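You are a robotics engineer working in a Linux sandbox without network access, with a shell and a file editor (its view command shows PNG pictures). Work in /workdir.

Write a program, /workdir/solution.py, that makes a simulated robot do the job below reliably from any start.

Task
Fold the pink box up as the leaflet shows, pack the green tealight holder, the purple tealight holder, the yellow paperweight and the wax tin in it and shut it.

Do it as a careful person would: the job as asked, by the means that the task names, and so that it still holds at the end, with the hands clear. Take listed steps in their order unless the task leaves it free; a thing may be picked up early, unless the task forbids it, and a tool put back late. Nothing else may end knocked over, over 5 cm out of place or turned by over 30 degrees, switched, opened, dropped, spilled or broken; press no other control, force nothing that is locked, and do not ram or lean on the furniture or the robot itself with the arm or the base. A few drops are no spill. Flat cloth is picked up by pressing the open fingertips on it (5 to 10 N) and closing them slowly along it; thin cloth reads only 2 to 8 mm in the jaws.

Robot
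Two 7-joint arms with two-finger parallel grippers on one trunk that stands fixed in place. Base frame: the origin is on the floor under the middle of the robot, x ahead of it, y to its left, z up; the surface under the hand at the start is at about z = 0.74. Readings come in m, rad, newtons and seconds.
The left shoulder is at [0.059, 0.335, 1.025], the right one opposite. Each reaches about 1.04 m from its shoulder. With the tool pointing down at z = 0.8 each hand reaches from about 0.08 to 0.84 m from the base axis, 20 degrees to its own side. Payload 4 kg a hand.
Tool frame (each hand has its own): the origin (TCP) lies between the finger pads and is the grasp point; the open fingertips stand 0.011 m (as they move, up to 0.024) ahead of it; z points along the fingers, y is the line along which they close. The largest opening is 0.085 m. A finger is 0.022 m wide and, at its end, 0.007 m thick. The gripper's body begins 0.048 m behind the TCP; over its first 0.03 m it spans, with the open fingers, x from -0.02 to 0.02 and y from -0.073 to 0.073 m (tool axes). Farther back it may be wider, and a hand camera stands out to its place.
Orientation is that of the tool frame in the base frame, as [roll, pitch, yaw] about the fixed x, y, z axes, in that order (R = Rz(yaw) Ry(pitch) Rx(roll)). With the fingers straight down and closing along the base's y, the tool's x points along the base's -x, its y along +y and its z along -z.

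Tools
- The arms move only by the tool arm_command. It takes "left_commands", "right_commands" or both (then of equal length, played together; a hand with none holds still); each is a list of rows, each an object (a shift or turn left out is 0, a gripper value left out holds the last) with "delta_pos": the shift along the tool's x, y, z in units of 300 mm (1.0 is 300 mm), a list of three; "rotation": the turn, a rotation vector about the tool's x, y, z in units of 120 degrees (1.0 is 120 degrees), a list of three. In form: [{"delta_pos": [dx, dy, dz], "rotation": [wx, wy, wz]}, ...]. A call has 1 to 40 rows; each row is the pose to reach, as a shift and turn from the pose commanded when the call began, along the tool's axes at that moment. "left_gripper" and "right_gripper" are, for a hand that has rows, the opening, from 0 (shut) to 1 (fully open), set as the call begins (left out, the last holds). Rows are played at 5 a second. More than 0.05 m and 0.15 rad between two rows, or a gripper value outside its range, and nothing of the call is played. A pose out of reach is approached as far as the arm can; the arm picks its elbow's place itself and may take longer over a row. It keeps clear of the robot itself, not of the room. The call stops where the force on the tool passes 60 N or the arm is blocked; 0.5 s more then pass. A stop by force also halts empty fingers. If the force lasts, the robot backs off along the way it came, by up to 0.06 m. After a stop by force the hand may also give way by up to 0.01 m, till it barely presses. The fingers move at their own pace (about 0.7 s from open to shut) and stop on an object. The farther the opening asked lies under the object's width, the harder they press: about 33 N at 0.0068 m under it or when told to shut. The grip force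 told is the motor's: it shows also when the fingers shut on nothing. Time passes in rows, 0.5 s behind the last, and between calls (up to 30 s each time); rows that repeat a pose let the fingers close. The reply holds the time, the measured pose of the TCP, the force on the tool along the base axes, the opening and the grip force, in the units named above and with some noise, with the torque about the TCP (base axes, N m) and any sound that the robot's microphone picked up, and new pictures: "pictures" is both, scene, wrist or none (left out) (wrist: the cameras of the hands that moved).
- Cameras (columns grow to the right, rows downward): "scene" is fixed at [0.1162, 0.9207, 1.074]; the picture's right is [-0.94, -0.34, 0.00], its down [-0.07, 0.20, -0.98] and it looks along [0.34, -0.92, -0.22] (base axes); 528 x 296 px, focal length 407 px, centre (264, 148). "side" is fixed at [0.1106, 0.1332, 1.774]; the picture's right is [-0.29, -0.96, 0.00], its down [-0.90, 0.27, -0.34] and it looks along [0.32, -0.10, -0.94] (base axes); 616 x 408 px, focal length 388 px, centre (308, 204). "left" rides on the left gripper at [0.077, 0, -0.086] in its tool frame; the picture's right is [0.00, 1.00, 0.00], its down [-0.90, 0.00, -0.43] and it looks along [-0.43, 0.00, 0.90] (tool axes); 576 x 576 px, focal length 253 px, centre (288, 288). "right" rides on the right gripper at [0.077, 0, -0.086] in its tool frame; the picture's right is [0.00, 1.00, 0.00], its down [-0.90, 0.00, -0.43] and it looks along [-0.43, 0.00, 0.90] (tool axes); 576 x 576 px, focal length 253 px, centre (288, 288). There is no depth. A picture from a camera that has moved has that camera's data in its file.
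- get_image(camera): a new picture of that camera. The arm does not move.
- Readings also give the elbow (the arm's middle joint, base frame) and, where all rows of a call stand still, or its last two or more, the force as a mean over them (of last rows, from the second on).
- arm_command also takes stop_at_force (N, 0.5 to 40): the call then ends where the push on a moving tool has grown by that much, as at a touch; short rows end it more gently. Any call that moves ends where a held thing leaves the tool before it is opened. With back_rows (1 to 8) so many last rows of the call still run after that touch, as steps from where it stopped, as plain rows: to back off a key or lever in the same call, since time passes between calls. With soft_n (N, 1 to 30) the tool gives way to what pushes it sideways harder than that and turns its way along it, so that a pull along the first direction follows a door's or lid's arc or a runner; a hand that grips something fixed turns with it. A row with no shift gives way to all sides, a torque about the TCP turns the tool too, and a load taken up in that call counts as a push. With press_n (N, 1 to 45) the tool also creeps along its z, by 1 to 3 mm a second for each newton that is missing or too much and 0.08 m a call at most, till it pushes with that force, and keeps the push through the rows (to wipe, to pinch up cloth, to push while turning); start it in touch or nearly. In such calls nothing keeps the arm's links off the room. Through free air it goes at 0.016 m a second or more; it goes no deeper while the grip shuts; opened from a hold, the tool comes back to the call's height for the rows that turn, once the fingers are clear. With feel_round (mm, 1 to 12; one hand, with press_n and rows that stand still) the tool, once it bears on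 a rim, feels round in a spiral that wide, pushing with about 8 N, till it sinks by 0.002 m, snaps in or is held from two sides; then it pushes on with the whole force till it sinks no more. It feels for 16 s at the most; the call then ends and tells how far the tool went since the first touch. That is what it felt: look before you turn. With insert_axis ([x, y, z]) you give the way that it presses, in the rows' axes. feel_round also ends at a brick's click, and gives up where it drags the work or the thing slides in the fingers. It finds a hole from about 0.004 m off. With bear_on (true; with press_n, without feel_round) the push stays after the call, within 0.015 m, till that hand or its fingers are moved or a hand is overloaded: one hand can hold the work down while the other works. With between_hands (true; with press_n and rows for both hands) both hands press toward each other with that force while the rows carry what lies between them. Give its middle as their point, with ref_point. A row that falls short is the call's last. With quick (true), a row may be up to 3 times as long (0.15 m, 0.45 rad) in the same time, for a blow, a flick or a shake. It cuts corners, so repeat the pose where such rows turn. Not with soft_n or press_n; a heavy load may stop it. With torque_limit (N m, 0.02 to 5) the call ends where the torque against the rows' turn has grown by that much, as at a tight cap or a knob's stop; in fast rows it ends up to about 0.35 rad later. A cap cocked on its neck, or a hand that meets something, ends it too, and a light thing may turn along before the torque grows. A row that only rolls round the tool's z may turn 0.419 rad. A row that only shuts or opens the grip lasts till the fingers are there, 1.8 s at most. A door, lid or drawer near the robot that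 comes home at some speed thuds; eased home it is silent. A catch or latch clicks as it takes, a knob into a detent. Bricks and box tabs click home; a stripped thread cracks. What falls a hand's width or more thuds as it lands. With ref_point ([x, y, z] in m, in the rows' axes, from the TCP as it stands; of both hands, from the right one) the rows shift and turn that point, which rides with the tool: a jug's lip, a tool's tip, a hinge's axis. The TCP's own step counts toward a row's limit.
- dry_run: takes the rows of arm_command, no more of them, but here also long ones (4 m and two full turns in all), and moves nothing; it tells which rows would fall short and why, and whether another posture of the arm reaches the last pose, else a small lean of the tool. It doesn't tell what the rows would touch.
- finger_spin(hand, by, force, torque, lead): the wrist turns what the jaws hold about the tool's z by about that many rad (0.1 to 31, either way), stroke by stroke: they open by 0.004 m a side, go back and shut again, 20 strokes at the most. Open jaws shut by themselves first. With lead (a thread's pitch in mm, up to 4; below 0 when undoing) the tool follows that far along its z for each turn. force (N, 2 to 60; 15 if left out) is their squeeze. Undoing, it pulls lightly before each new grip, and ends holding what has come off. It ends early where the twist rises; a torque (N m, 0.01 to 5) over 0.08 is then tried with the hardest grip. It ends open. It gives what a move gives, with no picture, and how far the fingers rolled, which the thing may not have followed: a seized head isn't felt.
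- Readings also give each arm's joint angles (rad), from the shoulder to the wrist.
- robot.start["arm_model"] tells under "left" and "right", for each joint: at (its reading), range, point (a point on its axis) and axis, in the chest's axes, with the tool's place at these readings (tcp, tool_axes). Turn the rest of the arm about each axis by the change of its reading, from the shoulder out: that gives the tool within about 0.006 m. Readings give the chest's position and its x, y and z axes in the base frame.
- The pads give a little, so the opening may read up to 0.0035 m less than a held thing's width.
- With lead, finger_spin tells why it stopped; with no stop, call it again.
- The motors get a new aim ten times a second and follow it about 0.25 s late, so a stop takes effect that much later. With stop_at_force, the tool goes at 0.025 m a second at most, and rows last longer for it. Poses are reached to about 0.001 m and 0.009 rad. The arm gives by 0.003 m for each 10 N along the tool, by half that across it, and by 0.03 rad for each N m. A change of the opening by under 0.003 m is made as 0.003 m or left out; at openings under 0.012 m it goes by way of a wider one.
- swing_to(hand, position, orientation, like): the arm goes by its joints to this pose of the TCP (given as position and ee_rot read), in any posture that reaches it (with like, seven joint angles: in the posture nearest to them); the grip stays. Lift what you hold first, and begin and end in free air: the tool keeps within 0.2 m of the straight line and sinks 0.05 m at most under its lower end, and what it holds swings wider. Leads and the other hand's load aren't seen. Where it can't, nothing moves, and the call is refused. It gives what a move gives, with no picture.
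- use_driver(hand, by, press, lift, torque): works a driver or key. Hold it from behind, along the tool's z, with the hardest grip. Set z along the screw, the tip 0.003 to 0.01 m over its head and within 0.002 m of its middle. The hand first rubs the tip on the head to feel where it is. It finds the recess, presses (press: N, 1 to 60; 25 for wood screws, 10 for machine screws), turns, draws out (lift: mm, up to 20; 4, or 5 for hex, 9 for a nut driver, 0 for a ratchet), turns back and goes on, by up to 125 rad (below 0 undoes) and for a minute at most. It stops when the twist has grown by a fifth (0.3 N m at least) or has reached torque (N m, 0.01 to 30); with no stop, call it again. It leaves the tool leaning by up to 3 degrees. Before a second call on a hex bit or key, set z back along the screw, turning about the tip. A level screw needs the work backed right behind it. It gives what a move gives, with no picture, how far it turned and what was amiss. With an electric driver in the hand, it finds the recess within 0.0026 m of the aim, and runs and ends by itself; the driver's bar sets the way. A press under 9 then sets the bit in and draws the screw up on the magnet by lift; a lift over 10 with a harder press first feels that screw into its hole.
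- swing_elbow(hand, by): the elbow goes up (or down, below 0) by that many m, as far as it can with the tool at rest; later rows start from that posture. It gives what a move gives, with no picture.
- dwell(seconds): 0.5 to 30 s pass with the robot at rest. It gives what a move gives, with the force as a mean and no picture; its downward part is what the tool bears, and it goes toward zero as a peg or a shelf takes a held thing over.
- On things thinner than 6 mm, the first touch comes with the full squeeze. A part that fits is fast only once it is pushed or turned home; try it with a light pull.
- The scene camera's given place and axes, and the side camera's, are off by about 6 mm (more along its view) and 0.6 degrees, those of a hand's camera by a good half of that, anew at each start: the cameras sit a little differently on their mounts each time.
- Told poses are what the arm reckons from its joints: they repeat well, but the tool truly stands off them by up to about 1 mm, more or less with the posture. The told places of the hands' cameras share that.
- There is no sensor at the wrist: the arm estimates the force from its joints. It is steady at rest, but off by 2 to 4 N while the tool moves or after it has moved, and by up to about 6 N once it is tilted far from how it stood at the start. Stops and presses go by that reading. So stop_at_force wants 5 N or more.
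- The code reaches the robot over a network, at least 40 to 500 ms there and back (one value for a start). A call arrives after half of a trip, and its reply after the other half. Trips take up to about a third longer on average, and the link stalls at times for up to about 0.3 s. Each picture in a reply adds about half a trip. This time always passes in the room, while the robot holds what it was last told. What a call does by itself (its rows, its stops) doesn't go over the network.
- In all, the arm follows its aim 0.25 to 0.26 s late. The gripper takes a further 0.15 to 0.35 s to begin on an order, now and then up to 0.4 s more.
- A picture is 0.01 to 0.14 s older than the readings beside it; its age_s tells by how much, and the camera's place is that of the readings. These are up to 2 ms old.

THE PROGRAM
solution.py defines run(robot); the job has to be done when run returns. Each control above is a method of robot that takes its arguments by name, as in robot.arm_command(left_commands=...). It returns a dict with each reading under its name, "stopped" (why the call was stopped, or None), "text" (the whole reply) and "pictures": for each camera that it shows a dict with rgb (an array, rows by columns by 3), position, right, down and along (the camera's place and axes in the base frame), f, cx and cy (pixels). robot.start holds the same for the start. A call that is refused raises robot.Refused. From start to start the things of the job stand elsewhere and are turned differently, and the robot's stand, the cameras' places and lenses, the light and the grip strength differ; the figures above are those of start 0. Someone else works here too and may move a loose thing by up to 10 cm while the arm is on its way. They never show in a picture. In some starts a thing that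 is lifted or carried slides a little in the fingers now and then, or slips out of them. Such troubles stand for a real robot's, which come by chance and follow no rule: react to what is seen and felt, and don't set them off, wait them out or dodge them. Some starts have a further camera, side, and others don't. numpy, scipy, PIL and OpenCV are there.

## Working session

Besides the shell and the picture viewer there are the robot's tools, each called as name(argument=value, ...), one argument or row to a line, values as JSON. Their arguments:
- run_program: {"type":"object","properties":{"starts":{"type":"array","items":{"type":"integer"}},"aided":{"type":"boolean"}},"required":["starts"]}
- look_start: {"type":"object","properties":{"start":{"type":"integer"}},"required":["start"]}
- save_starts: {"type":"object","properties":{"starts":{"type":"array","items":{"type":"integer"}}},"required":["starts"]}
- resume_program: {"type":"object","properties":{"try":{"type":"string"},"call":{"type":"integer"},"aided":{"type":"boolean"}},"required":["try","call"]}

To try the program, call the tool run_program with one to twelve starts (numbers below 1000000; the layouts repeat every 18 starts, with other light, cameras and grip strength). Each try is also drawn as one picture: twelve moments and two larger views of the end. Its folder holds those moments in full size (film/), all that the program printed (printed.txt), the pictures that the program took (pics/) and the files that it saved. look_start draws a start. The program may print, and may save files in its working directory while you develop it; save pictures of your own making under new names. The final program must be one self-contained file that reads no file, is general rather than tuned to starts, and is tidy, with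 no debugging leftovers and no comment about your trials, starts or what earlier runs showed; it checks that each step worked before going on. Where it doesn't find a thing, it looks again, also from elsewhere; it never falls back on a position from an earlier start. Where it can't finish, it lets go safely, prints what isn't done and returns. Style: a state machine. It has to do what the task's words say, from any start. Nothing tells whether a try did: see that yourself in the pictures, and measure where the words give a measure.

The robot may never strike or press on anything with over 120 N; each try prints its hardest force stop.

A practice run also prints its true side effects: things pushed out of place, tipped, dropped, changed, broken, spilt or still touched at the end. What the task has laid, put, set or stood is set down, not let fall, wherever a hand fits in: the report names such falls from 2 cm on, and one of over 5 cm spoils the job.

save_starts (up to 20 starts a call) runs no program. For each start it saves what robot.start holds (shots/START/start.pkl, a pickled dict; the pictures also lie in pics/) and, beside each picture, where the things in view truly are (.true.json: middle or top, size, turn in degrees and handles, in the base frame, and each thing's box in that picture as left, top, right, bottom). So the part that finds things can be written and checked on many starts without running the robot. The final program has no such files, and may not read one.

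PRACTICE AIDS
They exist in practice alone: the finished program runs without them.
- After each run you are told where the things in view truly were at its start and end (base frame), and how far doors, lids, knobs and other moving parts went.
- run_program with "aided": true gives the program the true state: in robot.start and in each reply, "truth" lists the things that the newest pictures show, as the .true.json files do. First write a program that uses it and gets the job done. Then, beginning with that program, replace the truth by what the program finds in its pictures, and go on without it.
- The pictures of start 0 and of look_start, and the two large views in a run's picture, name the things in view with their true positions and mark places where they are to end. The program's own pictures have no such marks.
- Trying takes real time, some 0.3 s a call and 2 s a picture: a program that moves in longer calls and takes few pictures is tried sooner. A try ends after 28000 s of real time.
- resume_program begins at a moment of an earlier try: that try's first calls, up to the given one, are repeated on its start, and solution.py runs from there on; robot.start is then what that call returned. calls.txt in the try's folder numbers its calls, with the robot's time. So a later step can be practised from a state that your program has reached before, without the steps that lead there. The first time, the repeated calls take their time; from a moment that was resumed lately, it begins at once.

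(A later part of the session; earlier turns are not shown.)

```bash
cd /workdir; cat dev/p1.py
```

```text
"""Fold the pink box, pack four things in it and shut it.

Lengths are in millimetres, angles in degrees and forces in newtons. The box frame has its
origin on the table under the middle of the box's floor, x to the right and y toward the lid.
"""
import re
from collections import namedtuple
from contextlib import suppress
from functools import lru_cache
from itertools import product

import cv2
import numpy as np
from scipy.ndimage import map_coordinates, median_filter
from scipy.optimize import least_squares
from scipy.spatial.distance import cdist
from scipy.spatial.transform import Rotation

HANDS = ('left', 'right')
UP = np.array([0., 0., 1.])
WIDEST = 85.3           # opening of the fingers
HALF_FINGER = 11.       # half the width of a finger
HALF_TIP = 4.2          # half the thickness of two shut fingertips
CAMERA = (77, 0, -86)   # in the tool's frame
UPPER_ARM, FOREARM = 421., 314.
ARM_RADIUS = 62.
SENSES = {'left': (-1, 1, 1, 1, 1, 1, -1), 'right': (1, 1, -1, 1, -1, 1, 1)}   # of the joints' readings
ELBOWS = (25, 5, 45, -15)       # how far an elbow may be swung outward from straight up, the usual first
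NEAREST, REACH = 275., 712.     # from a shoulder to its wrist, with a margin
JOINT_GIVE = np.array([.9, 1.4, 1., .8, .5, 1.5, .5]) * 1e-6    # rad per N mm
TOOL_GIVE = .22         # mm per N
MOST_LAG = 36.          # an arm that lags farther behind its aim counts as blocked
TABLE = 740.
HOVER = TABLE + 130     # height of the TCP over a place of work


class Trouble(Exception):
    """A step did not work."""


# ---------------------------------------------------------------- geometry

def cos_sin(degrees):
    return np.cos(np.radians(degrees)), np.sin(np.radians(degrees))


def heading(degrees):
    return np.array([*cos_sin(degrees), 0.])


def bearing(vector):
    return np.degrees(np.arctan2(vector[1], vector[0]))


def wrap(degrees):
    return (degrees + 180) % 360 - 180


def unit(vector):
    return np.asarray(vector, float) / np.linalg.norm(vector)


def turn(axis, degrees):
    return cv2.Rodrigues(unit(axis) * np.radians(degrees))[0]


def pose(position, axes):
    result = np.eye(4)
    result[:3, :3], result[:3, 3] = axes, position
    return result


def tool_axes(along, camera_side):
    z = unit(along)
    x = unit(camera_side - z * (camera_side @ z))
    return np.column_stack([x, np.cross(z, x), z])


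def moved(frame, points):
    return np.asarray(points, float) @ frame[:3, :3].T + frame[:3, 3]


def shifted(frame, offset):
    return pose(frame[:3, 3] + offset, frame[:3, :3])


def raised(frame, height):
    return shifted(frame, height * UP)


def turn_between(a, b):
    return Rotation.from_matrix(a[:3, :3].T @ b[:3, :3]).as_rotvec()


def blend(a, b, share):
    axes = a[:3, :3] @ Rotation.from_rotvec(turn_between(a, b) * share).as_matrix()
    return pose(a[:3, 3] * (1 - share) + b[:3, 3] * share, axes)


def tilt_to(along):
    """The smallest turn that takes straight down to this direction."""
    axis = np.cross(-UP, along)
    if np.linalg.norm(axis) < 1e-9:
        return np.eye(3)
    return turn(axis, np.degrees(np.arctan2(np.linalg.norm(axis), -along[2])))


def upright(tool):
    """A hand's axes with its lean taken out."""
    return tilt_to(tool[:3, 2]).T @ tool[:3, :3]


def tip_ahead(gap):
    """How far the fingertips stand ahead of the TCP at this opening."""
    return np.sqrt(57.5 ** 2 - (37 - (WIDEST - gap) / 2) ** 2) - 33


def fingertip(point, along, camera_side, gap=0.):
    """The tool pose that has the middle of the fingertips at this point."""
    axes = tool_axes(along, camera_side)
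    return pose(point - axes[:, 2] * tip_ahead(gap), axes)


def slant(right=0., back=0.):
    """The way the fingers point when the hand leans by these angles toward x and y."""
    return unit([-np.tan(np.radians(right)), -np.tan(np.radians(back)), -1])


def pitched(camera, lean):
    """The way the fingers point when the hand leans by this angle away from the side of its camera."""
    c, s = cos_sin(lean)
    return s * heading(camera) - c * UP


@lru_cache
def hand_balls(gap=0.):
    """Middles and radii of balls that make up a hand, in the tool's frame."""
    side, tip = gap / 2, tip_ahead(gap)
    finger = [(5, side + 4, tip - 5, 6), (-5, side + 4, tip - 5, 6), (0, side + 4, tip - 18, 11),
              (0, side + 8, tip - 32, 13), (0, .8 * side + 16, tip - 49, 18), (0, 41 + side / 4, -62, 24)]
    return np.array([(x, sign * y, z, radius) for x, y, z, radius in finger for sign in (1, -1)] + [
        (0, 0, -95, 42), (77, 0, -100, 30), (0, 0, -150, 48), (0, 0, -200, 48), (0, 0, -250, 50), (0, 0, -300, 60)])


def clearance(tool, points, gap=0.):
    """The room between a hand and these points."""
    balls = hand_balls(gap)
    return np.min(cdist(moved(tool, balls[:, :3]), points) - balls[:, 3:])


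def other(hand):
    return HANDS[hand == 'left']


# ---------------------------------------------------------------- arms

class Arms:
    """Moves the two hands and keeps track of what they were told."""

    def __init__(self, robot):
        self.robot = robot
        self.now = dict(robot.start)
        self.model = robot.start['arm_model']
        self.chest = pose(np.array(self.now['chest position']) * 1000, np.array(self.now['chest axes']).T)
        self.aim = {hand: self.pose(hand) for hand in HANDS}
        self.homes = {'left': [430, 260, 1000], 'right': [430, -260, 1000]}
        self.elbows = dict.fromkeys(HANDS, ELBOWS[0])
        self.clicks = 0

    def pose(self, hand):
        axes = Rotation.from_euler('xyz', self.now[hand + '_ee_rot']).as_matrix()
        return pose(np.array(self.now[hand + '_position']) * 1000, axes)

    def gap(self, hand):
        return self.now[hand + '_opening'] * 1000

    def tip(self, hand):
        return moved(self.pose(hand), [0, 0, tip_ahead(self.gap(hand))])

    def shoulder(self, hand):
        return moved(self.chest, np.array(self.model[hand]['point'][1]) * 1000)

    def wrist(self, hand, tool):
        model = self.model[hand]
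        return tool[:3, 3] - tool[:3, 2] * 1000 * np.linalg.norm(np.subtract(model['tcp'], model['point'][5]))

    def spare_reach(self, hand, tool):
        span = np.linalg.norm(self.wrist(hand, tool) - self.shoulder(hand))
        return min(REACH - span, span - NEAREST)

    def links(self, hand, tool):
        """Where the shoulder, the elbow and the wrist are meant to be with the hand at this pose."""
        shoulder, wrist = self.shoulder(hand), self.wrist(hand, tool)
        axis, span = unit(wrist - shoulder), np.clip(np.linalg.norm(wrist - shoulder), 200, UPPER_ARM + FOREARM - 2)
        along = (UPPER_ARM ** 2 - FOREARM ** 2 + span ** 2) / (2 * span)
        aside = turn(axis, self.elbows[hand] * (-1 if hand == 'left' else 1)) @ unit(UP - axis * axis[2])
        return shoulder, shoulder + along * axis + np.sqrt(UPPER_ARM ** 2 - along ** 2) * aside, wrist

    def posture(self, hand, tool):
        """The joint angles that go with these links. The last one is the wrist's roll."""
        frame, joints = self.chest[:3, :3], []
        for link in (*np.diff(self.links(hand, tool), axis=0), tool[:3, 2]):
            local = unit(link) @ frame
            joints += [bearing(local), np.degrees(np.arccos(np.clip(local[2], -1, 1)))]
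            frame = frame @ turn(UP, joints[-2]) @ turn([0, 1, 0], joints[-1])
        return np.array([*joints, -bearing(-tool[:3, 0] @ frame)])

    def roll(self, hand):
        return np.degrees(self.now[hand + '_joint angles'][6]) * SENSES[hand][6]

    def balls(self, hand, tool):
        """Middles and radii of balls that make up an arm and its hand."""
        shoulder, elbow, wrist = self.links(hand, tool)
        middles = [*np.linspace(shoulder, elbow, 7), *np.linspace(elbow, wrist, 6), *moved(tool, hand_balls()[:, :3])]
        return np.column_stack([middles, [ARM_RADIUS] * 13 + [*hand_balls()[:, 3]]])

    def margin(self, *phases):
        """How far the hands' poses, and those over them, stay from the arms' limits and from each other. 25 is ample."""
        margins = []
        for phase in phases:
            bodies = []
            for hand, tools in phase.items():
                tools = [raised(tool, z) for tool in tools for z in (0, max(HOVER - tool[2, 3], 0))]
                *_, pitches, rolls = np.transpose([self.posture(hand, tool) for tool in tools])
                margins += [min(self.spare_reach(hand, tool) for tool in tools) + 20, 165 - max(abs(rolls)),
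                            2 * min(pitches) - 15, 240 - 2 * max(pitches)]
                bodies.append(np.vstack([self.balls(hand, tool) for tool in tools]))
            for a, b in zip(bodies, bodies[1:]):
                margins.append(np.min(cdist(a[:, :3], b[:, :3]) - a[:, 3:] - b[:, 3]))
        return 25 - np.linalg.norm(np.minimum(np.array(margins) - 25, 0))

    def choose(self, plan, *options, hands=HANDS):
        """The first combination of the options whose plan, a list of phases, has the best margin. Sets the elbows for it."""
        best = -np.inf, None, None
        for choice in product(*options):
            phases = list(plan(*choice))
            for elbows in product(ELBOWS, repeat=len(hands)):
                if best[0] < 24:
                    self.elbows = {**self.elbows, **dict(zip(hands, elbows))}
                    best = max(best, (round(self.margin(*phases)), choice, self.elbows), key=lambda entry: entry[0])
        _, choice, self.elbows = best
        return choice

    def compliance(self, hand):
        """How far the fingertips give to a force, in the present posture."""
        model, chain, tip = self.model[hand], self.chest, self.tip(hand)
        changes = np.degrees(np.subtract(self.now[hand + '_joint angles'], model['at']))
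        result = TOOL_GIVE * np.eye(3)
        for point, axis, change, give in zip(np.array(model['point']) * 1000, model['axis'], changes, JOINT_GIVE):
            lever = np.cross(chain[:3, :3] @ axis, tip - moved(chain, point))
            result += give * np.outer(lever, lever)
            spin = turn(axis, change)
            chain = chain @ pose(point - spin @ point, spin)
        return result

    def pushing(self, hand, tool, force):
        """The pose to command so that the hand, stopped at this one, pushes with this force."""
        lag = self.compliance(hand) @ force
        return shifted(tool, lag / max(np.linalg.norm(lag) / MOST_LAG, 1))

    def push(self, hand):
        """The force that the hand exerts, from how far it lags behind its aim."""
        return np.linalg.solve(self.compliance(hand), self.aim[hand][:3, 3] - self.pose(hand)[:3, 3])

    def take(self, reply):
        self.now.update(reply)
        self.clicks += sum(line.count('click') for line in reply['text'].splitlines() if line.startswith('heard'))

    def rows(self, paths, step):
        """Equally long lists of poses through the waypoints, within the limits of a row."""
        count = max(len(path) for path in paths.values())
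        paths = {hand: [self.aim[hand]] + path + path[-1:] * (count - len(path)) for hand, path in paths.items()}
        rows = {hand: [] for hand in paths}
        for i in range(count):
            parts = max(max(np.linalg.norm(path[i + 1][:3, 3] - path[i][:3, 3]) / step,
                            np.linalg.norm(turn_between(path[i], path[i + 1])) / .14) for path in paths.values())
            parts = max(1, int(np.ceil(parts - 1e-6)))
            for hand, path in paths.items():
                rows[hand] += [blend(path[i], path[i + 1], (k + 1) / parts) for k in range(parts)]
        return rows

    def move(self, paths, gap=None, step=40., rest=0, carrying=False, **options):
        """Plays the waypoints. Returns why a touch or a lost load ended it early, or None."""
        paths = {hand: path if isinstance(path, list) else [path] for hand, path in paths.items()}
        paths = {hand: path + path[-1:] * rest for hand, path in paths.items()}
        restarts = 0
        while all(paths.values()):
            rows, call = self.rows(paths, step), dict(options)
            for hand in rows:
                call[hand + '_commands'] = [
                    {'delta_pos': ((row[:3, 3] - self.aim[hand][:3, 3]) @ self.aim[hand][:3, :3] / 300).tolist(),
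                     'rotation': (np.degrees(turn_between(self.aim[hand], row)) / 120).tolist()}
                    for row in rows[hand][:40]]
                if gap is not None:
                    call[hand + '_gripper'] = float(np.clip(gap / WIDEST, 0, 1))
            before = {hand: np.linalg.norm(self.now[hand + '_force']) for hand in HANDS}
            reply = self.robot.arm_command(**call)
            self.take(reply)
            gap, done, why = None, 40, reply['stopped']
            short = [hand for hand in rows if hand + ' hand out of reach' in reply['text']]
            self.aim.update({hand: self.pose(hand) if hand in short else rows[hand][:40][-1] for hand in rows})
            if why:
                for hand in HANDS:
                    if hand in rows or np.linalg.norm(self.now[hand + '_force']) < before[hand] / 2:
                        self.aim[hand] = self.pose(hand)
                lost = 'left the tool' in why
                if (lost and carrying) or (not lost and 'stop_at_force' in options):
                    return why
                restarts += 1
                if not lost or restarts > 4:
                    raise Trouble('a move was stopped: ' + why)
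                row = re.search(r'in row (\d+)', reply['text'])
                done = min(int(row.group(1)), len(rows[next(iter(rows))])) - 1 if row else 0
            if short:
                raise Trouble('the %s hand does not reach far enough' % short[0])
            paths = {hand: rows[hand][done:] for hand in rows}
        return None

    def grip(self, hand, gap):
        self.move({hand: self.aim[hand]}, gap=gap, rest=3)

    def lift(self, *hands, to):
        """Takes the fingertips straight up to this height, unless they are higher."""
        self.move({hand: raised(self.aim[hand], max(to - self.tip(hand)[2], 0)) for hand in hands})

    def at_home(self, hand, roll):
        """The upright pose at the hand's own side that has this roll."""
        tool = pose(self.homes[hand], tool_axes(-UP, heading(0)))
        return pose(self.homes[hand], turn(UP, np.clip(roll, -155, 155) - self.posture(hand, tool)[6]) @ tool[:3, :3])

    def go_home(self, *hands):
        self.move({hand: self.straight(hand, self.at_home(hand, self.roll(hand))) for hand in hands})

    def unwind(self, hand, goal):
        """Goes to a pose in free air by the joints, into the posture meant for it; if that is refused, in a line."""
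        try:
            self.take(self.robot.swing_to(hand=hand, position=(goal[:3, 3] / 1000).tolist(),
                                          orientation=Rotation.from_matrix(goal[:3, :3]).as_euler('xyz').tolist(),
                                          like=np.radians(self.posture(hand, goal) * SENSES[hand]).tolist()))
            self.aim[hand] = self.pose(hand)
        except self.robot.Refused:
            self.move({hand: self.straight(hand, goal)})

    def swing(self, hand, goal):
        """The turn about the vertical that leads to this attitude the way the wrist allows."""
        change = bearing(upright(goal)[:, 0]) - bearing(upright(self.aim[hand])[:, 0])
        wanted = self.posture(hand, goal)[6] - self.roll(hand)
        return wanted + wrap(change - wanted)

    def turning(self, hand, goal, places):
        """Poses at these places, each given with the share of the turn to the goal's attitude made by then."""
        swing, start = self.swing(hand, goal), self.aim[hand][:3, 2]
        return [pose(place, tilt_to(unit(start + (goal[:3, 2] - start) * share)) @ turn(UP, swing * share)
                     @ upright(self.aim[hand])) for place, share in places]

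    def straight(self, hand, goal):
        """Poses along the straight line to the goal."""
        start = self.aim[hand][:3, 3]
        shares = np.linspace(0, 1, int(abs(self.swing(hand, goal)) / 7.5) + 2)[1:]
        return self.turning(hand, goal, [(start + (goal[:3, 3] - start) * share, share) for share in shares])

    def travel(self, hand, goal, height, gap=None):
        """Goes up to this height, round the other hand and down to a pose in free air. Turns the wrist at home."""
        if self.tip(hand)[2] < height - 5:
            self.lift(hand, to=height)
        roll, elbow = self.posture(hand, goal)[6], self.links(hand, self.aim[hand])[1]
        if abs(roll - self.roll(hand)) > 40 or np.linalg.norm(elbow / 1000 - self.now[hand + '_elbow']) > .04:
            if np.linalg.norm(self.aim[hand][:3, 3] - self.homes[hand]) > 10:
                self.circle(hand, self.at_home(hand, self.roll(hand)))
            self.unwind(hand, self.at_home(hand, roll))
        self.circle(hand, raised(goal, max(height + tip_ahead(0) - goal[2, 3], 0)), goal, gap=gap)
        self.arrive(hand, goal)

    def circle(self, hand, goal, *onward, gap=None):
        """Goes to the goal on an arc round the other hand."""
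        centre, own = moved(self.pose(other(hand)), [0, 0, -60])[:2], 90 if hand == 'left' else -90
        a, b = (np.array([np.linalg.norm(tool[:2, 3] - centre), wrap(bearing(tool[:2, 3] - centre) - own), tool[2, 3]])
                for tool in (self.aim[hand], goal))
        length = np.linalg.norm((b - a) * [1, np.radians(max(a[0], b[0])), 1])
        shares = np.linspace(0, 1, int(max(length / 36, abs(self.swing(hand, goal)) / 7.5)) + 2)[1:]
        places = [[*(centre + radius * heading(own + angle)[:2]), z] for radius, angle, z in a + np.outer(shares, b - a)]
        self.move({hand: self.turning(hand, goal, zip(places, shares)) + list(onward)}, gap=gap)

    def arrive(self, hand, goal):
        """Makes sure that a hand in free air stands where it should."""
        for _ in range(3):
            now = self.pose(hand)
            if np.linalg.norm(now[:3, 3] - goal[:3, 3]) < 2 and np.linalg.norm(turn_between(now, goal)) < .025:
                return
            self.aim[hand] = now
            self.move({hand: goal}, rest=2)
        raise Trouble('the %s hand does not get where it should' % hand)
```

```bash
cd /workdir; cat dev/p2a.py dev/p2b.py
```

```text
# ---------------------------------------------------------------- the box and the things

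CARD, HALF_CARD = 3., 1.5
SIDE_HINGE, END_HINGE, EAR_HINGE = 86.6, 71.6, 68.2
WALL, LID, LID_HALF, WING, FLAP = 49.2, 132.8, 82.2, 41., 40.7
LID_SHARE = LID / (WALL + LID)
STRADDLE = 62.          # opening of the hand that shuts the lid
WING_PLACES = (205, 215, 195, 224, 183)     # where along the lid a finger can take a wing
GRIP = 7.               # fingertips over the foot of a thing

# width between the fingers, height, place in the box, radius and corners of the coloured top
Thing = namedtuple('Thing', 'width height slot radius corners')
THINGS = {
    'green tealight holder': Thing(52, 22, (33, 28), 25.7, 36),
    'purple tealight holder': Thing(52, 22, (33, -26), 25.5, 36),
    'yellow paperweight': Thing(48, 18, (-35, -23), 27.2, 6),
    'wax tin': Thing(46, 18, (-35, 31), 19, 36),
}
LOCKED = {'left side': 89.5, 'right side': 89.5, 'left front ear': 90, 'right front ear': 90,
          'front wall': 90, 'wall top': 86, 'inner wall': 94}
ROLLED = {**LOCKED, 'front wall': 85, 'wall top': 13, 'inner wall': 121}

# name: parent, outline in the flat blank, a point on the crease, the crease's direction
PANELS = {
    'floor': (None, [(86.6, -71.6), (86.6, 71.6), (-86.6, 71.6), (-86.6, -71.6)], (0, 0), (1, 0)),
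    'front wall': ('floor', [(87.5, -120.7), (87.5, -71.6), (-87.5, -71.6), (-87.5, -120.7)], (0, -71.6), (-1, 0)),
    'wall top': ('front wall', [(83.6, -127.6), (83.6, -120.7), (-83.6, -120.7), (-83.6, -127.6)],
                 (0, -120.7), (-1, 0)),
    'inner wall': ('wall top', [(80.6, -174), (83.5, -127.6), (-83.5, -127.6), (-80.6, -174)], (0, -127.6), (-1, 0)),
    'back wall': ('floor', [(86.6, 71.6), (86.6, 120.8), (-86.6, 120.8), (-86.6, 71.6)], (0, 71.6), (1, 0)),
    'lid': ('back wall', [(82.2, 120.8), (82.2, 253.6), (-82.2, 253.6), (-82.2, 120.8)], (0, 120.8), (1, 0)),
    'flap': ('lid', [(76.8, 253.6), (65.4, 293.9), (-65.4, 293.9), (-76.8, 253.6)], (0, 253.6), (1, 0)),
    'right tab': ('inner wall', [(62, -177), (64, -174), (33, -174), (35, -177)], (0, -174), (-1, 0)),
    'right side': ('floor', [(135.3, -68.2), (135.3, 68.2), (86.6, 68.2), (86.6, -68.2)], (86.6, 0), (0, -1)),
    'right front ear': ('right side', [(123.6, -127.9), (133.6, -107.5), (133.6, -68.2), (88.5, -68.2),
                                       (88.5, -127.9)], (0, -68.2), (-1, 0)),
    'right back ear': ('right side', [(133.6, 68.2), (133.6, 104), (123.6, 124.8), (88.5, 124.8), (88.5, 68.2)],
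                       (0, 68.2), (1, 0)),
    'right wing': ('lid', [(82.2, 127), (90, 129), (100, 135.5), (111, 149), (122.8, 174), (122.8, 231.5),
                           (82.2, 246.9)], (82.2, 0), (0, -1)),
}
PANELS.update({
    name.replace('right', 'left'): (parent.replace('right', 'left'), [(-x, y) for x, y in outline[::-1]],
                                    (-point[0], point[1]), (axis[0], -axis[1]))
    for name, (parent, outline, point, axis) in PANELS.items() if name.startswith('right')})


def panel_frames(box, creases):
    """For each panel, what takes its points from the flat blank to the folded box."""
    frames = {None: box}
    for name, (parent, _, point, axis) in PANELS.items():
        spin, point = turn([*axis, 0], creases[name]), np.array([*point, HALF_CARD])
        frames[name] = frames[parent] @ pose(point - spin @ point, spin)
    return np.array([frames[name] for name in PANELS])


def hangs_on(name, panel):
    return name is not None and (name == panel or hangs_on(PANELS[name][0], panel))


def borders(outline):
    """The start, the end and the outward normal of each edge."""
    corners = np.array([(*corner, 0.) for corner in outline])
    return [(a, b, unit(np.cross(b - a, UP))) for a, b in zip(corners, np.roll(corners, -1, axis=0))]


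def covers(outline, point):
    return all((point - a) @ normal < 0 for a, _, normal in borders(outline))


def slab(outline):
    """The planes round a panel, as normal, offset and whether it is pink there: faces and creases are, cuts not."""
    return np.array([(*UP, CARD, 1), (*-UP, 0, 1)] + [
        (*normal, a @ normal, any(covers(panel[1], (a + b) / 2 + normal / 3) for panel in PANELS.values()))
        for a, b, normal in borders(outline)])


OUTLINES = [outline for _, outline, _, _ in PANELS.values()]
SLABS = [slab(outline) for outline in OUTLINES]
# Points on the panels, each as the panel's number and the place in the blank; on the rims also the rim's direction
RIMS = np.array([(i, *(a + unit(b - a) * way + z * UP), *unit(b - a))
                 for i, outline in enumerate(OUTLINES) for a, b, _ in borders(outline)
                 for way in np.arange(4, np.linalg.norm(b - a) - 3, 5) for z in (0, CARD)])
FACES = np.array([(i, x, y, CARD) for x in range(-128, 129, 16) for y in range(-168, 290, 16)
                  for i, outline in enumerate(OUTLINES) if covers(outline, (x, y, 0))])


def placed(frames, points, ahead=0.):
    """Where points of the blank are in the room, or the points so far ahead of them along their rims."""
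    frames = frames[points[:, 0].astype(int)]
    flat = points[:, 1:4] + ahead * points[:, -3:]
    return np.einsum('nij,nj->ni', frames[:, :3, :3], flat) + frames[:, :3, 3]


# ---------------------------------------------------------------- seeing

def disc(size):
    return cv2.getStructuringElement(cv2.MORPH_ELLIPSE, (size, size))


def sample(image, pixels, outside=0):
    return map_coordinates(image, [pixels[..., 1], pixels[..., 0]], order=1, cval=outside, output=np.float32)


class View:
    """A picture from a hand's camera, with its colours sorted."""

    def __init__(self, hand, picture, mount):
        self.hand, self.focal = hand, picture['f']
        self.centre = np.array([picture['cx'], picture['cy']]) - .5
        self.told = pose(np.array(picture['position']) * 1000,
                         np.column_stack([picture[axis] for axis in ('right', 'down', 'along')]))
        self.correct(mount)
        red, green, blue = cv2.split(cv2.GaussianBlur(np.float32(picture['rgb']), (0, 0), .7))
        self.light = total = red + green + blue + 60
        self.pink, warm = (red + blue - 2 * green) / total, (red - blue) / total
        self.card = np.uint8((self.pink > np.where(red > 250, .015, .05)) & (warm > .015) & (red > 65))
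        self.bare = np.uint8((self.pink > -.1) & (self.pink < .015) & (warm > .05) & (red > 90))
        self.hidden = cv2.dilate(cv2.morphologyEx(1 - (self.card | self.bare), cv2.MORPH_OPEN, disc(15)), disc(7))
        yellow = warm - 2 * self.pink
        wood = np.percentile(yellow[self.bare > 0], 75) if self.bare.any() else .2
        self.colours = dict(zip(THINGS, (
            [(self.pink < -.075) & (warm < .085) & (warm > -.04)],
            [(self.pink > .06) & (warm < .015) & (self.pink + warm > .03) & (blue > 48)],
            [(yellow > wood + .085) & (warm > .09) & (self.pink < -.045) & (red > green)],
            [(warm < -limit) & (self.pink > 0) & (self.pink + warm < 0) for limit in (.1, .06, .035)])))

    def correct(self, mount):
        self.camera = self.told @ pose(mount[:3], Rotation.from_rotvec(mount[3:], degrees=True).as_matrix())

    def project(self, points):
        local = (points - self.camera[:3, 3]) @ self.camera[:3, :3]
        return self.centre + self.focal * local[..., :2] / np.maximum(local[..., 2:], 1e-3)

    def rays(self, pixels):
        return np.column_stack([(pixels - self.centre) / self.focal, np.ones(len(pixels))]) @ self.camera[:3, :3].T

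    def ground(self, pixel, z):
        ray = self.rays(pixel[None])[0]
        return self.camera[:3, 3] + ray * (z - self.camera[2, 3]) / min(ray[2], -1e-3)

    def expected(self, frames, pixels):
        """Whether these pixels would be pink with the panels in these frames."""
        rays, depth, pink = self.rays(pixels), np.full(len(pixels), np.inf), np.zeros(len(pixels))
        for frame, planes in zip(frames, SLABS):
            normals = planes[:, :3] @ frame[:3, :3].T
            slopes = rays @ normals.T + 1e-12
            ways = (planes[:, 3] - normals @ (self.camera[:3, 3] - frame[:3, 3])) / slopes
            entries = np.where(slopes < 0, ways, 0)
            entry = entries.max(axis=1)
            hit = (entry > 0) & (entry < depth) & (entry < np.where(slopes > 0, ways, np.inf).min(axis=1))
            depth[hit], pink[hit] = entry[hit], planes[entries[hit].argmax(axis=1), 4]
        return pink

    def edges(self, frames, window, rims=RIMS):
        """Looks so many pixels round the rims for the end of the pink.

        Returns the rims found, their pixels, the normals there and the number of rims missed."""
        pixels = self.project(placed(frames, rims))
        normals = (self.project(placed(frames, rims, 1)) - pixels)[:, ::-1] * (1, -1)
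        normals /= np.linalg.norm(normals, axis=1, keepdims=True) + 1e-9
        shown = sample(self.hidden, pixels, 1) == 0
        rims, pixels, normals = rims[shown], pixels[shown], normals[shown]
        step = sum(np.sign(-way) * self.expected(frames, pixels + way * normals) for way in (-2.5, -.4, .4, 2.5))
        shown = abs(step) == 2
        rims, pixels, normals = rims[shown], pixels[shown], normals[shown] * step[shown, None] / 2
        ways = np.arange(-window - 1.5, window + 1.6, .5)
        lines = pixels[:, None] + ways[:, None] * normals[:, None]
        pink = sample(self.pink, lines, np.nan)
        drops = np.nan_to_num(pink[:, :-4] - pink[:, 4:]) * (sample(self.card, lines[:, :-4]) > .3)
        peaks = (drops[:, 1:-1] >= drops[:, :-2]) & (drops[:, 1:-1] > drops[:, 2:]) & (drops[:, 1:-1] > .025)
        peaks &= sample(self.hidden, lines[:, 3:-3], 1) == 0
        best = np.argmax(peaks * drops[:, 1:-1] / (1 + (ways[3:-3] / window) ** 2), axis=1)
        before, top, after = (drops[np.arange(len(best)), best + k] for k in range(3))
        way = ways[best + 3] + (after - before) / (8 * top - 4 * before - 4 * after + 1e-9)
        found = peaks.any(axis=1)
        return rims[found], (pixels + way[:, None] * normals)[found], normals[found], np.sum(~found)

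    def spots(self, name):
        """Each patch of a thing's colour and size, as its misfit, its place and the direction of a corner."""
        thing, directions = THINGS[name], np.array(cos_sin(np.arange(0, 360, 15)))
        masks = [cv2.morphologyEx(cv2.morphologyEx(np.uint8(mask), cv2.MORPH_OPEN, disc(2)), cv2.MORPH_CLOSE, disc(7))
                 for mask in self.colours[name]]
        for contour in sum((cv2.findContours(mask, cv2.RETR_EXTERNAL, cv2.CHAIN_APPROX_SIMPLE)[0] for mask in masks), ()):
            middle, size = cv2.minEnclosingCircle(contour)
            start = self.ground(np.array(middle), TABLE + thing.height)
            scale = (start - self.camera[:3, 3]) @ self.camera[:3, 2] / self.focal
            if not .7 < size * scale / thing.radius < 1.8 or np.linalg.norm(start[:2] - (450, 0)) > 560:
                continue
            if cv2.contourArea(contour) < .6 * cv2.contourArea(cv2.convexHull(contour)):
                continue

            def misfit(values):
                rim = values[:2] + thing.radius * np.transpose(
                    cos_sin(values[2] + np.linspace(0, 360, thing.corners, endpoint=False)))
                foot = thing.height * (1 + np.sin(values[3])) / 2
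                points = np.array([(*corner, TABLE + z) for corner in rim for z in (foot, thing.height)])
                return scale * ((self.project(points) @ directions).max(0) - (contour[:, 0] @ directions).max(0))

            fit = min((least_squares(misfit, [*start[:2], corner, 0], loss='soft_l1', ftol=1e-3)
                       for corner in ((0, 20, 40) if thing.corners == 6 else (0,))), key=lambda fit: fit.cost)
            yield np.mean(abs(fit.fun)), np.array([*fit.x[:2], TABLE]), fit.x[2]


class Eyes:
    """Keeps a model of the box and the things, fitted to the pictures."""

    def __init__(self, arms):
        self.arms = arms
        self.box = pose([450, 0, TABLE], np.eye(3))
        self.sag = np.eye(4)
        self.creases = dict.fromkeys(PANELS, 0.)
        self.loose = set()
        self.mounts = dict.fromkeys(HANDS, np.zeros(6))
        self.things = {}
        self.overviews = []

    def look(self, hand):
        return View(hand, self.arms.robot.get_image(camera=hand)['pictures'][hand], self.mounts[hand])

    def frames(self):
        return panel_frames(self.box @ self.sag, self.creases)

    def settle(self, creases):
        """Takes these creases to be held at these angles from now on."""
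        self.creases.update(creases)
        self.loose -= set(creases)

    def support(self, views, window=1.5, rims=RIMS):
        """How many of the rims that the views should show are there, and how many are not."""
        edges = [view.edges(self.frames(), window, rims) for view in views]
        return sum(len(found) for found, *_ in edges), sum(missed for *_, missed in edges)

    def fit(self, views, windows, calibrate=False):
        """Moves the model onto the edges in the views: the box, its loose creases and perhaps the camera's mount."""
        names = sorted(self.loose)
        start = np.array([*self.box[:2, 3], bearing(self.box[:, 0]), 0, 0, 0,
                          *(self.creases[name] for name in names)] + [0] * 6 * calibrate)
        spread = np.array([8, 8, 3, .5, .07, .07] + [3] * len(names) + [3, 3, 3, .3, .3, .3] * calibrate)

        def adopt(values):
            self.box = pose([*values[:2], TABLE], turn(UP, values[2]))
            self.sag = pose(values[3] * UP, Rotation.from_euler('xy', values[4:6], degrees=True).as_matrix())
            self.creases.update(zip(names, values[6:]))
            for view in views * calibrate:
                self.mounts[view.hand] = values[-6:]
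                view.correct(values[-6:])
            return self.frames()

        def misfit(values, edges):
            frames = adopt(values)
            return np.concatenate([np.sum((view.project(placed(frames, rims)) - pixels) * normals, axis=1)
                                   for view, (rims, pixels, normals, _) in zip(views, edges)]
                                  + [(values - start) / spread])

        values = start
        for window in windows:
            edges = [view.edges(adopt(values), window) for view in views]
            values = least_squares(misfit, values, args=(edges,), loss='cauchy', f_scale=window / 3,
                                   x_scale=spread, ftol=1e-3).x
        adopt(values)

    def match(self, views):
        """Fits the box, from near and from afar, and checks that the views bear the better result out."""
        results, before = [], (self.box, self.sag, dict(self.creases))
        for windows in ((6, 3, 2), (24, 16, 8, 4, 2)):
            self.box, self.creases = before[0], dict(before[2])
            self.fit(views, windows)
            results.append((*self.support(views, 2), self.box, self.sag, self.creases))
        found, missed, *after = max(results, key=lambda result: result[0] - result[1])
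        good = found >= max(20, 3 * missed)
        self.box, self.sag, self.creases = after if good else before
        if not good:
            raise Trouble('the box is not seen where it should be')

    def track(self, hand):
        view = self.look(hand)
        self.match([view])
        for name in THINGS:
            self.find([view], name, 1.2)

    def calibrate(self, views):
        """Finds the flat blank, and from views at several rolls of each wrist how the cameras sit on their mounts."""
        self.search(views[:2])
        for hand in HANDS:
            own = [view for view in views if view.hand == hand]
            self.fit(own, (16, 10, 6, 3, 2), calibrate=True)
            for view in own:
                found, missed = self.support([view])
                if found < max(40, 5 * missed):
                    raise Trouble('the flat box is not seen')

    def search(self, views):
        """Tries all places and turns on the table for the one at which the box covers most pink and least wood."""
        cell, rim = 6, 52
        points = placed(panel_frames(np.eye(4), self.creases), FACES)
        levels = np.round(points[:, 2] / 12).astype(int)
        x, y = np.mgrid[-60:1110:cell, -660:660:cell]
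        maps = {level: sum(sample(view.card - 2. * view.bare, view.project(np.dstack([x, y, 0 * x + TABLE + 12 * level])))
                           for view in views) for level in set(levels)}
        best = -np.inf
        for yaw in range(0, 360, 4):
            cells = np.round(points @ turn(UP, yaw).T / cell).astype(int)
            score = sum(maps[level][rim + i:i - rim, rim + j:j - rim] for (i, j, _), level in zip(cells, levels))
            if score.max() > best:
                best, index = score.max(), tuple(np.add(np.unravel_index(score.argmax(), score.shape), rim))
                self.box = pose([x[index], y[index], TABLE], turn(UP, yaw))

    def measure(self, views, name, most=130):
        """The angle of a crease: the one at which the views show most of the rims that hang on it."""
        rims = RIMS[np.array([hangs_on(panel, name) for panel in PANELS])[RIMS[:, 0].astype(int)]]
        _, _, point, axis = PANELS[name]
        lever = np.max(abs((rims[:, 1:3] - point) @ (axis[1], -axis[0])))
        before, scores = (self.box, dict(self.creases)), {}
        for angle in np.arange(0, most, np.degrees(3 / lever)):
            self.creases[name] = angle
            scores[angle] = np.dot(self.support(views, 5), (1, -2))
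        self.creases[name] = max(scores, key=scores.get)
        self.loose.add(name)
        self.fit(views, (6, 4, 2))
        found, missed = self.support(views, 3, rims)
        if found < 5 + missed:
            self.box, self.creases = before
            raise Trouble('the %s is not seen' % name)
        return self.creases[name]

    def find(self, views, name, most=2.2):
        """Notes where a thing lies. Tells whether a view shows it."""
        spots = [spot for view in views for spot in view.spots(name) if spot[0] < most]
        if spots:
            _, place, corner = min(spots, key=lambda spot: spot[0])
            self.things[name] = place, corner + 30 if THINGS[name].corners == 6 else None
        return bool(spots)

    def card_points(self):
        return placed(self.frames(), np.vstack([RIMS[::5, :4], FACES]))

    def thing_points(self, *but):
        """Points round the tops of the things."""
        return np.array([place + THINGS[name].width / 2 * heading(angle) + z * UP
                         for name, (place, _) in self.things.items() if name not in but
                         for angle in range(0, 360, 20) for z in (8, THINGS[name].height)] + [-UP])

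    def free_ahead(self, views):
        """How far the bare table goes on in front of the box. What lies beyond its edge is darker."""
        ways = np.arange(20, 180, 2)

        def run(view, x):
            pixels = view.project(moved(self.box, [(x, -END_HINGE - way, 0) for way in ways]))
            light = median_filter(sample(view.light, pixels), 7)
            table = (light > .85 * np.maximum.accumulate(light)) & (sample(view.bare, pixels) > .3)
            return ways[np.argmin([*table[:-1], False])]

        return min(max(run(view, x) for view in views) for x in (-88, -44, 0, 44, 88))

    def clutter(self, points):
        """The share of these points that no overview shows to lie in front of the bare table or the card."""
        return np.mean(sum(sample(view.bare | view.card, view.project(points)) for view in self.overviews) < .5)
```

```bash
cd /workdir; sed -n 1,370p dev/p3.py
```

```text
# ---------------------------------------------------------------- the job

class Section:
    """Poses of a shut finger in the upright plane across a crease that lies on the table."""

    def __init__(self, box, hinge, outward, length, camera_inward, tilt=0.):
        self.frame = box @ pose([*hinge, 0], turn(UP, outward))
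        self.length, self.camera = length, 1 if camera_inward else -1
        self.tilt = turn([1, 0, 0], tilt)

    def finger(self, out, up, lean=0.):
        """The lower edge of the finger's inner side stands this far out from the crease and this high."""
        c, s = cos_sin(lean)
        along, face = self.tilt @ [-s, 0, -c], self.tilt @ [-c, 0, s]
        edge = np.array([out, 0, up + HALF_TIP * abs(self.tilt[2, 1])])
        return self.frame @ fingertip(edge - HALF_FINGER * face, along, self.camera * face)

    def place_of(self, tool):
        """How far out and how high an upright finger stands."""
        tips = [moved(np.linalg.inv(self.frame) @ t, [0, 0, tip_ahead(0)]) for t in (tool, self.finger(0, 0))]
        return (tips[0] - tips[1])[[0, 2]]

    def behind(self, angle):
        """The finger lies against the outer face of the panel at this angle."""
        lean = np.interp(angle, [30, 90, 130, 160], [0, 15, 15, 10])
        steep = angle >= 90 - lean
        radius = self.length - np.interp(angle, [120, 160], [10, 3]) * steep
        c, s = cos_sin(angle)
        place = np.array([radius * c + HALF_CARD * s, HALF_CARD + radius * s - HALF_CARD * c])
        overlap = 0 if steep else np.interp(angle, [40, 70], [16, 10])
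        return self.finger(*(place - overlap * np.array(cos_sin(lean))[::-1]), lean)

    def extent(self, peak):
        return [self.finger(self.length + 8, 0), self.finger(self.length + 8, 80), self.behind(peak)]


def ear_point(angle, out, high):
    """Distance from the box's middle and height of a point on a folded ear, with the side at this angle."""
    c, s = cos_sin(angle)
    return SIDE_HINGE + high * c - out * s, HALF_CARD + high * s + out * c


def lid_point(wall, lid, along, inside=0.):
    """y and z of a point on the lid, with the back wall and the lid at these angles."""
    (c, s), (c2, s2) = cos_sin(wall), cos_sin(wall + lid)
    return np.array([END_HINGE + WALL * c + along * c2 - inside * s2, HALF_CARD + WALL * s + along * s2 + inside * c2])


def flap_point(slope, flap, along):
    """y and z of a point on the outside of the flap, with the back wall up and the lid this far open."""
    c, s = cos_sin(180 - slope + flap)
    return lid_point(90, 90 - slope, LID) + along * np.array([c, s]) + HALF_CARD * np.array([s, -c])


class Job:
    def __init__(self, robot):
        self.arms = Arms(robot)
        self.eyes = Eyes(self.arms)
        self.pressing = {}
        self.bent = []

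    # ------------------------------------------------------------ places

    def at(self, point, along=-UP, camera=-90, gap=0.):
        """A tool pose from the fingertips' place, their direction and the camera's side in the box frame."""
        return self.eyes.box @ fingertip(np.array(point, float), along, heading(camera), gap)

    def resting(self, point, along=-UP, camera=-90):
        """The pose of a shut finger whose lowest corner touches at this point."""
        tool = self.at(point, along, camera)
        return shifted(tool, tool[:3, :2] @ (np.clip(tool[2, :2] * 20, -1, 1) * (HALF_FINGER, HALF_TIP)))

    def height(self, z):
        return TABLE + z

    def side(self, hand):
        """+1 for the hand on the box's right, -1 for the one on its left."""
        return 1 if (self.eyes.box[1, 0] > 0) == (hand == 'left') else -1

    def outward(self, hand):
        return 90 - 90 * self.side(hand)

    def panel(self, hand, name):
        return ('right ' if self.side(hand) > 0 else 'left ') + name

    # ------------------------------------------------------------ small moves

    def approach(self, hand, goal, gap=0., height=90):
        """Goes over the pose that goal() gives, looks at the box from there and corrects the place."""
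        for _ in range(3):
            tool = goal()
            hover = raised(tool, max(self.height(height) + tip_ahead(gap) - tool[2, 3], 0))
            self.arms.travel(hand, hover, self.height(height), gap)
            self.eyes.track(hand)
            if np.linalg.norm(goal()[:3, 3] - tool[:3, 3]) < 12:
                self.arms.move({hand: shifted(hover, goal()[:3, 3] - tool[:3, 3])})
                return
        raise Trouble('the box does not stay where it is')

    def bear(self, hand, tool, force, brace=None):
        """Presses down at this pose, and a little toward a side if braced. Checks that something is there."""
        arms = self.arms
        arms.move({hand: raised(tool, 6)})
        self.pressing[hand] = tool
        arms.move({hand: [tool, arms.pushing(hand, tool, -.6 * force * UP)]}, step=5, rest=1)
        sunk = tool[2, 3] - arms.pose(hand)[2, 3]
        if not -4 < sunk < 3 + force / 20:
            raise Trouble('the %s hand finds no hold at the expected height' % hand)
        aside = 0 * UP if brace is None else 8 * self.eyes.box[:3, :3] @ heading(brace)
        arms.move({hand: arms.pushing(hand, raised(tool, -sunk), aside - force * UP)}, step=5, rest=1)

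    def hold(self, hand, point, along, camera, force=40, brace=None):
        self.approach(hand, lambda: self.resting(point, along, camera))
        self.bear(hand, self.resting(point, along, camera), force, brace)

    def let_go(self, *hands):
        """Eases off without dragging the box."""
        paths = {hand: [self.arms.pose(hand), raised(self.arms.pose(hand), 6)]
                 for hand in hands if self.pressing.pop(hand, None) is not None}
        if paths:
            self.arms.move(paths, step=8)

    def retreat(self, *hands):
        """Takes the hands up and out to their own sides."""
        x, y = self.eyes.box[:2, 3]
        self.arms.homes = {hand: [np.clip(x, 420, 470), y + aside, self.height(215)]
                           for hand, aside in zip(HANDS, (265, -265))}
        self.let_go(*hands)
        self.arms.lift(*hands, to=self.height(100))
        self.arms.go_home(*hands)
        self.arms.elbows.update(dict.fromkeys(hands, ELBOWS[0]))

    def view_from(self, hand, x, y):
        """Shifts a hand till its camera is over this place."""
        self.arms.lift(hand, to=self.height(110))
        way = moved(self.eyes.box, (x, y, 0)) - moved(self.arms.aim[hand], CAMERA)
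        self.arms.move({hand: shifted(self.arms.aim[hand], way * (1, 1, 0))})

    def stands(self, hand, name, low, high):
        """Looks at a crease and checks its angle."""
        self.arms.lift(hand, to=self.height(110))
        angle = self.eyes.measure([self.eyes.look(hand)], name)
        if not low <= angle <= high:
            raise Trouble('the %s stands at %.0f degrees' % (name, angle))

    def overview(self, x=470, y=160, camera=85):
        """Takes both hands high over the table, with the cameras so far outward, and looks."""
        for hand, side in zip(HANDS, (1, -1)):
            self.arms.unwind(hand, pose([x, side * y, self.height(260)], tool_axes(-UP, heading(side * camera))))
        self.arms.move(self.arms.aim, gap=0, rest=2)
        views = [self.eyes.look(hand) for hand in HANDS]
        self.eyes.overviews = self.eyes.overviews[-6:] + views
        return views

    def take_stock(self):
        """Finds the box again from above, with the creases last worked on, and the things."""
        eyes, views = self.eyes, self.overview() + self.overview(430, 200, 0)
        for searching in (False, True):
            try:
                if searching:
                    eyes.search(views)
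                    eyes.fit(views, (16, 10, 6, 3))
                for name in self.bent:
                    eyes.measure(views, name)
                eyes.match(views)
                break
            except Trouble:
                if searching:
                    raise
        for name in THINGS:
            eyes.find(views, name)
        self.retreat(*HANDS)

    def withdraw(self):
        """Lets go of whatever the hands pinch or press and takes them out of the way, as far as that works."""
        arms = self.arms
        for hand in HANDS:
            with suppress(Trouble, arms.robot.Refused):
                arms.aim[hand] = arms.pose(hand)
                if 1 < arms.gap(hand) < 22:
                    arms.grip(hand, arms.gap(hand) + 18)
        for hand in sorted(HANDS, key=lambda hand: hand in self.pressing):
            with suppress(Trouble, arms.robot.Refused):
                self.let_go(hand)
                arms.lift(hand, to=self.height(100))
            with suppress(Trouble, arms.robot.Refused):
                self.retreat(hand)

    def seek(self, name):
        """Looks for a thing from one place after the other."""
        for station in ((470, 160, 85), (400, 330, 0), (570, 280, 40), (380, 200, -85)):
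            if self.eyes.find(self.overview(*station), name):
                return
        raise Trouble('the %s is nowhere to be seen' % name)

    def room(self, section):
        """The room that the things leave to a finger at the edge of a panel."""
        return min(clearance(section.finger(section.length + 7, 0), self.eyes.thing_points()), 12)

    def crimp(self, hand, section, top):
        """Lifts a flat panel: the finger pushes hard on its edge and takes that along the arc."""
        arms, length = self.arms, section.length

        def arc(angle, force):
            c, s = cos_sin(angle)
            push = np.interp(angle, [54, 75], [force, force / 2]) * section.frame[:3, :3] @ [-c, 0, -s]
            return arms.pushing(hand, section.finger(length * c, length * s - 1.5), push)

        def sound(out, top):
            """The height of the table, felt beside the card or, where the card overhangs the table, on it."""
            arms.move({hand: [raised(arms.aim[hand], 15), section.finger(out, 35), section.finger(out, top + 5)]})
            arms.move({hand: section.finger(out, top - 4)}, step=4, rest=1)
            return section.place_of(arms.pose(hand))[1] - top

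        if self.room(section) < 2:
            raise Trouble('a thing lies where the finger has to go')
        for force in (17, 21, 25):
            floor = sound(length + 7, 0)
            if floor < -2.8:
                floor = sound(-12, CARD) + 1.2
                arms.move({hand: [section.finger(out, up) for out, up in ((-12, 20), (length + 7, 20), (length + 7, 4))]})
            arms.move({hand: [section.finger(out, floor - 1) for out in (length + 7, length - 5)]}, step=4, rest=1)
            edge = section.place_of(arms.pose(hand))[0] - length
            if abs(floor) > 3.2 or abs(edge) > 4.5:
                raise Trouble('the finger does not find the edge of the card')
            section.frame = shifted(section.frame, section.frame[:3, :3] @ [edge, 0, floor])
            arms.move({hand: arc(0, force)}, step=4)
            arms.move({hand: [arc(angle, force) for angle in [*np.arange(1.5, 24, 1.5), *np.arange(24, 40, 2.5)]]})
            if np.linalg.norm(arms.push(hand)) > 4:
                arms.move({hand: [arc(angle, force) for angle in np.arange(42, top + 1, 3)]
                           + [arc(top - 12, force * .6), arc(top * .6, 0)]})
                arms.move({hand: section.finger(*(length + 6) * np.array(cos_sin(top * .5)))})
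                return
        raise Trouble('the finger slips off the edge of the card')

    def fold_panel(self, hand, section, name, peak):
        """Lifts a flat panel, goes under it and bends it far over, so that it springs back to where it should."""
        length, self.bent = section.length, [name]
        if self.eyes.creases[name] < 12:
            self.crimp(hand, section, 66)
        path = [section.finger(length + 6, 25), section.finger(length + 4, 4)]
        self.arms.move({hand: path + [section.behind(angle) for angle in np.arange(30, peak + 1, 5)]}, rest=1)
        path = [section.behind(angle) for angle in np.arange(peak - 10, .57 * peak - 12, -10)]
        self.arms.move({hand: path + [section.finger(length, 55), section.finger(length + 7, 90)]})

    # ------------------------------------------------------------ states

    def survey(self):
        for hand in HANDS:
            self.arms.unwind(hand, self.arms.at_home(hand, 0))
        views = [view for camera in (85, 0, -85) for view in self.overview(camera=camera)]
        self.eyes.calibrate(views)
        for name in THINGS:
            if not self.eyes.find(views, name):
                self.seek(name)
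        self.retreat(*HANDS)

    def fold_side(self, hand):
        side, name = self.side(hand), self.panel(hand, 'side')
        if self.eyes.creases[name] > 55:
            return

        def section(y, tilt=0, inward=True):
            return Section(self.eyes.box, (side * SIDE_HINGE, y), self.outward(hand), WALL, inward, tilt)

        y = max((30, 15, -30, 0, 45, -45, 55, -55), key=lambda y: self.room(section(y)))
        spot, along = (-side * 46, -35 if y >= 0 else 35, CARD), slant(-side * 15)

        def plan(tilt, inward, camera):
            yield {hand: section(y, tilt, inward).extent(140), other(hand): [self.resting(spot, along, camera)]}

        *attitude, camera = self.arms.choose(plan, (0, 12, -12), (True, False), (-90, self.outward(other(hand)), 90))
        self.hold(other(hand), spot, along, camera, brace=self.outward(hand))
        self.approach(hand, lambda: section(y, *attitude).finger(WALL + 7, 0))
        self.fold_panel(hand, section(y, *attitude), name, 140)
        self.stands(hand, name, 55, 85)
        self.retreat(*HANDS)

    def ear_path(self, hand, end, lean, camera):
        """Poses of the open hand whose outer finger sweeps an ear in, and where it then pinches ear and side."""
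        side = self.side(hand)
        hinge, inward, outward = np.array([[side * SIDE_HINGE, end * EAR_HINGE], [-side, 0], [0, end]])
        corners = np.array([(0, 11), (0, -11), (7.5, 11), (7.5, -11), (13.5, 7.5), (13.5, -7.5)]) @ [inward, outward]
        path = []
        for angle in (-25, *range(-10, 131, 10)):
            c, s = cos_sin(angle)
            along, behind = c * outward + s * inward, s * outward - c * inward
            touching = np.average(corners, axis=0, weights=np.exp(-corners @ behind / 2))
            finger = hinge + (42 - touching @ along) * along + (HALF_CARD - min(corners @ behind)) * behind
            path.append(finger - inward * (np.interp(angle, [0, 130], [10, 3]) + 25))
        path.append(hinge + 6.5 * inward - 27 * outward)
        return [self.at((*place, 27), slant(0, lean), camera, 50) for place in path]

    def fold_ears(self, hand):
        arms, side = self.arms, self.side(hand)
        spot, along = (-side * 46, -10, CARD), slant(-side * 15)

        def plan(lean, camera, holder_camera):
            yield {hand: [tool for end in (-1, 1) for tool in self.ear_path(hand, end, lean, camera)[::3]],
                   other(hand): [self.resting(spot, along, holder_camera)]}

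        *attitude, camera = arms.choose(plan, (0, 10, -10, 20, -20), (-90, 90), (-90, self.outward(other(hand)), 90))
        self.hold(other(hand), spot, along, camera, 30)
        for end, name in ((-1, self.panel(hand, 'front ear')), (1, self.panel(hand, 'back ear'))):
            if self.eyes.creases[name] > 75:
                continue
            self.approach(hand, lambda: self.ear_path(hand, end, *attitude)[0], gap=50)
            path, self.bent = self.ear_path(hand, end, *attitude), [name]
            arms.move({hand: path}, rest=1)
            arms.grip(hand, 16)
            arms.grip(hand, 50)
            arms.move({hand: path[-2:8:-1] + [raised(path[9], 70)]})
            self.stands(hand, name, 75, 105)
        self.retreat(*HANDS)

    def front_section(self, hand, tilt):
        side = self.side(hand)
        return Section(self.eyes.box, (side * 1.5 * tilt, -124), -90, 50, False, -side * tilt)

    def hook_path(self, hand):
        """The shut finger goes under the inner wall, lifts the front wall with it and rolls it over."""
        places = [(-192, 3), (-177, 3), (-171, 22), (-156, 45), (-126, 66), (-96, 74), (-73, 72), (-59, 66),
                  (-45, 58), (-31, 53), (-27, 47), (-29, 38), (-33, 30)]
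        return [self.at((self.side(hand) * 32, y, z), slant(self.side(hand) * 12)) for y, z in places]

    def draw_path(self, hand):
        """The shut finger draws its own side upright by the front ear."""
        places = [ear_point(angle, 39.6, 47.4) for angle in range(70, 91, 5)]
        return [self.at((self.side(hand) * x, -69.5, z), slant(0, -7)) for x, z in places]

    def stand_path(self, hand):
        """The open hand draws its own side upright by the back ear and ends on top of both back ears."""
        places = [ear_point(angle, 41.9, 44.6) for angle in range(70, 91, 5)]
        return [self.at((self.side(hand) * (x - 44.7), 69.5, z), slant(0, 6), 90, WIDEST) for x, z in places]

    def pincher(self, hand, y, gap, rock=0.):
        along = turn([1, 0, 0], rock) @ slant(self.side(hand) * 12)
        return self.at((self.side(hand) * 55, y, 10), along, self.outward(hand), gap)

    def presser(self, hand):
        return self.resting((self.side(hand) * 36, -66, WALL + CARD + 3), slant(self.side(hand) * 12))

    def lock_front(self):
        arms, spot, along = self.arms, (0, 31, CARD), slant(0, 8)

        def plan(hand, tilt):
            helper = other(hand)
            yield {hand: self.front_section(hand, tilt).extent(75) + self.draw_path(hand),
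                   helper: [self.resting(spot, along, 90)]}
            yield {hand: self.hook_path(hand)[::3], helper: self.stand_path(helper)[-1:]}

        hand, tilt = arms.choose(plan, HANDS, (0, 10, 20))
        helper, self.bent = other(hand), ['front wall', 'inner wall']
        self.hold(helper, spot, along, 90, brace=-90)
        self.approach(hand, lambda: self.front_section(hand, tilt).finger(57, 0))
        if self.eyes.creases['inner wall'] < 12:
            self.crimp(hand, self.front_section(hand, tilt), 75)
            self.stands(hand, 'inner wall', 15, 50)

        path = self.draw_path(hand)
        arms.move({hand: [raised(path[0], 25), raised(path[0], 4)]})
        arms.move({hand: path + [raised(path[-1], -5)]}, step=8)
        self.let_go(helper)
        path = self.stand_path(helper)
        arms.lift(helper, to=self.height(100))
        arms.move({helper: raised(path[0], 35)}, gap=WIDEST, rest=3)
        arms.move({helper: raised(path[0], 4)})
        arms.move({helper: path + [arms.pushing(helper, raised(path[-1], -5), -18 * UP)]}, step=8)
```

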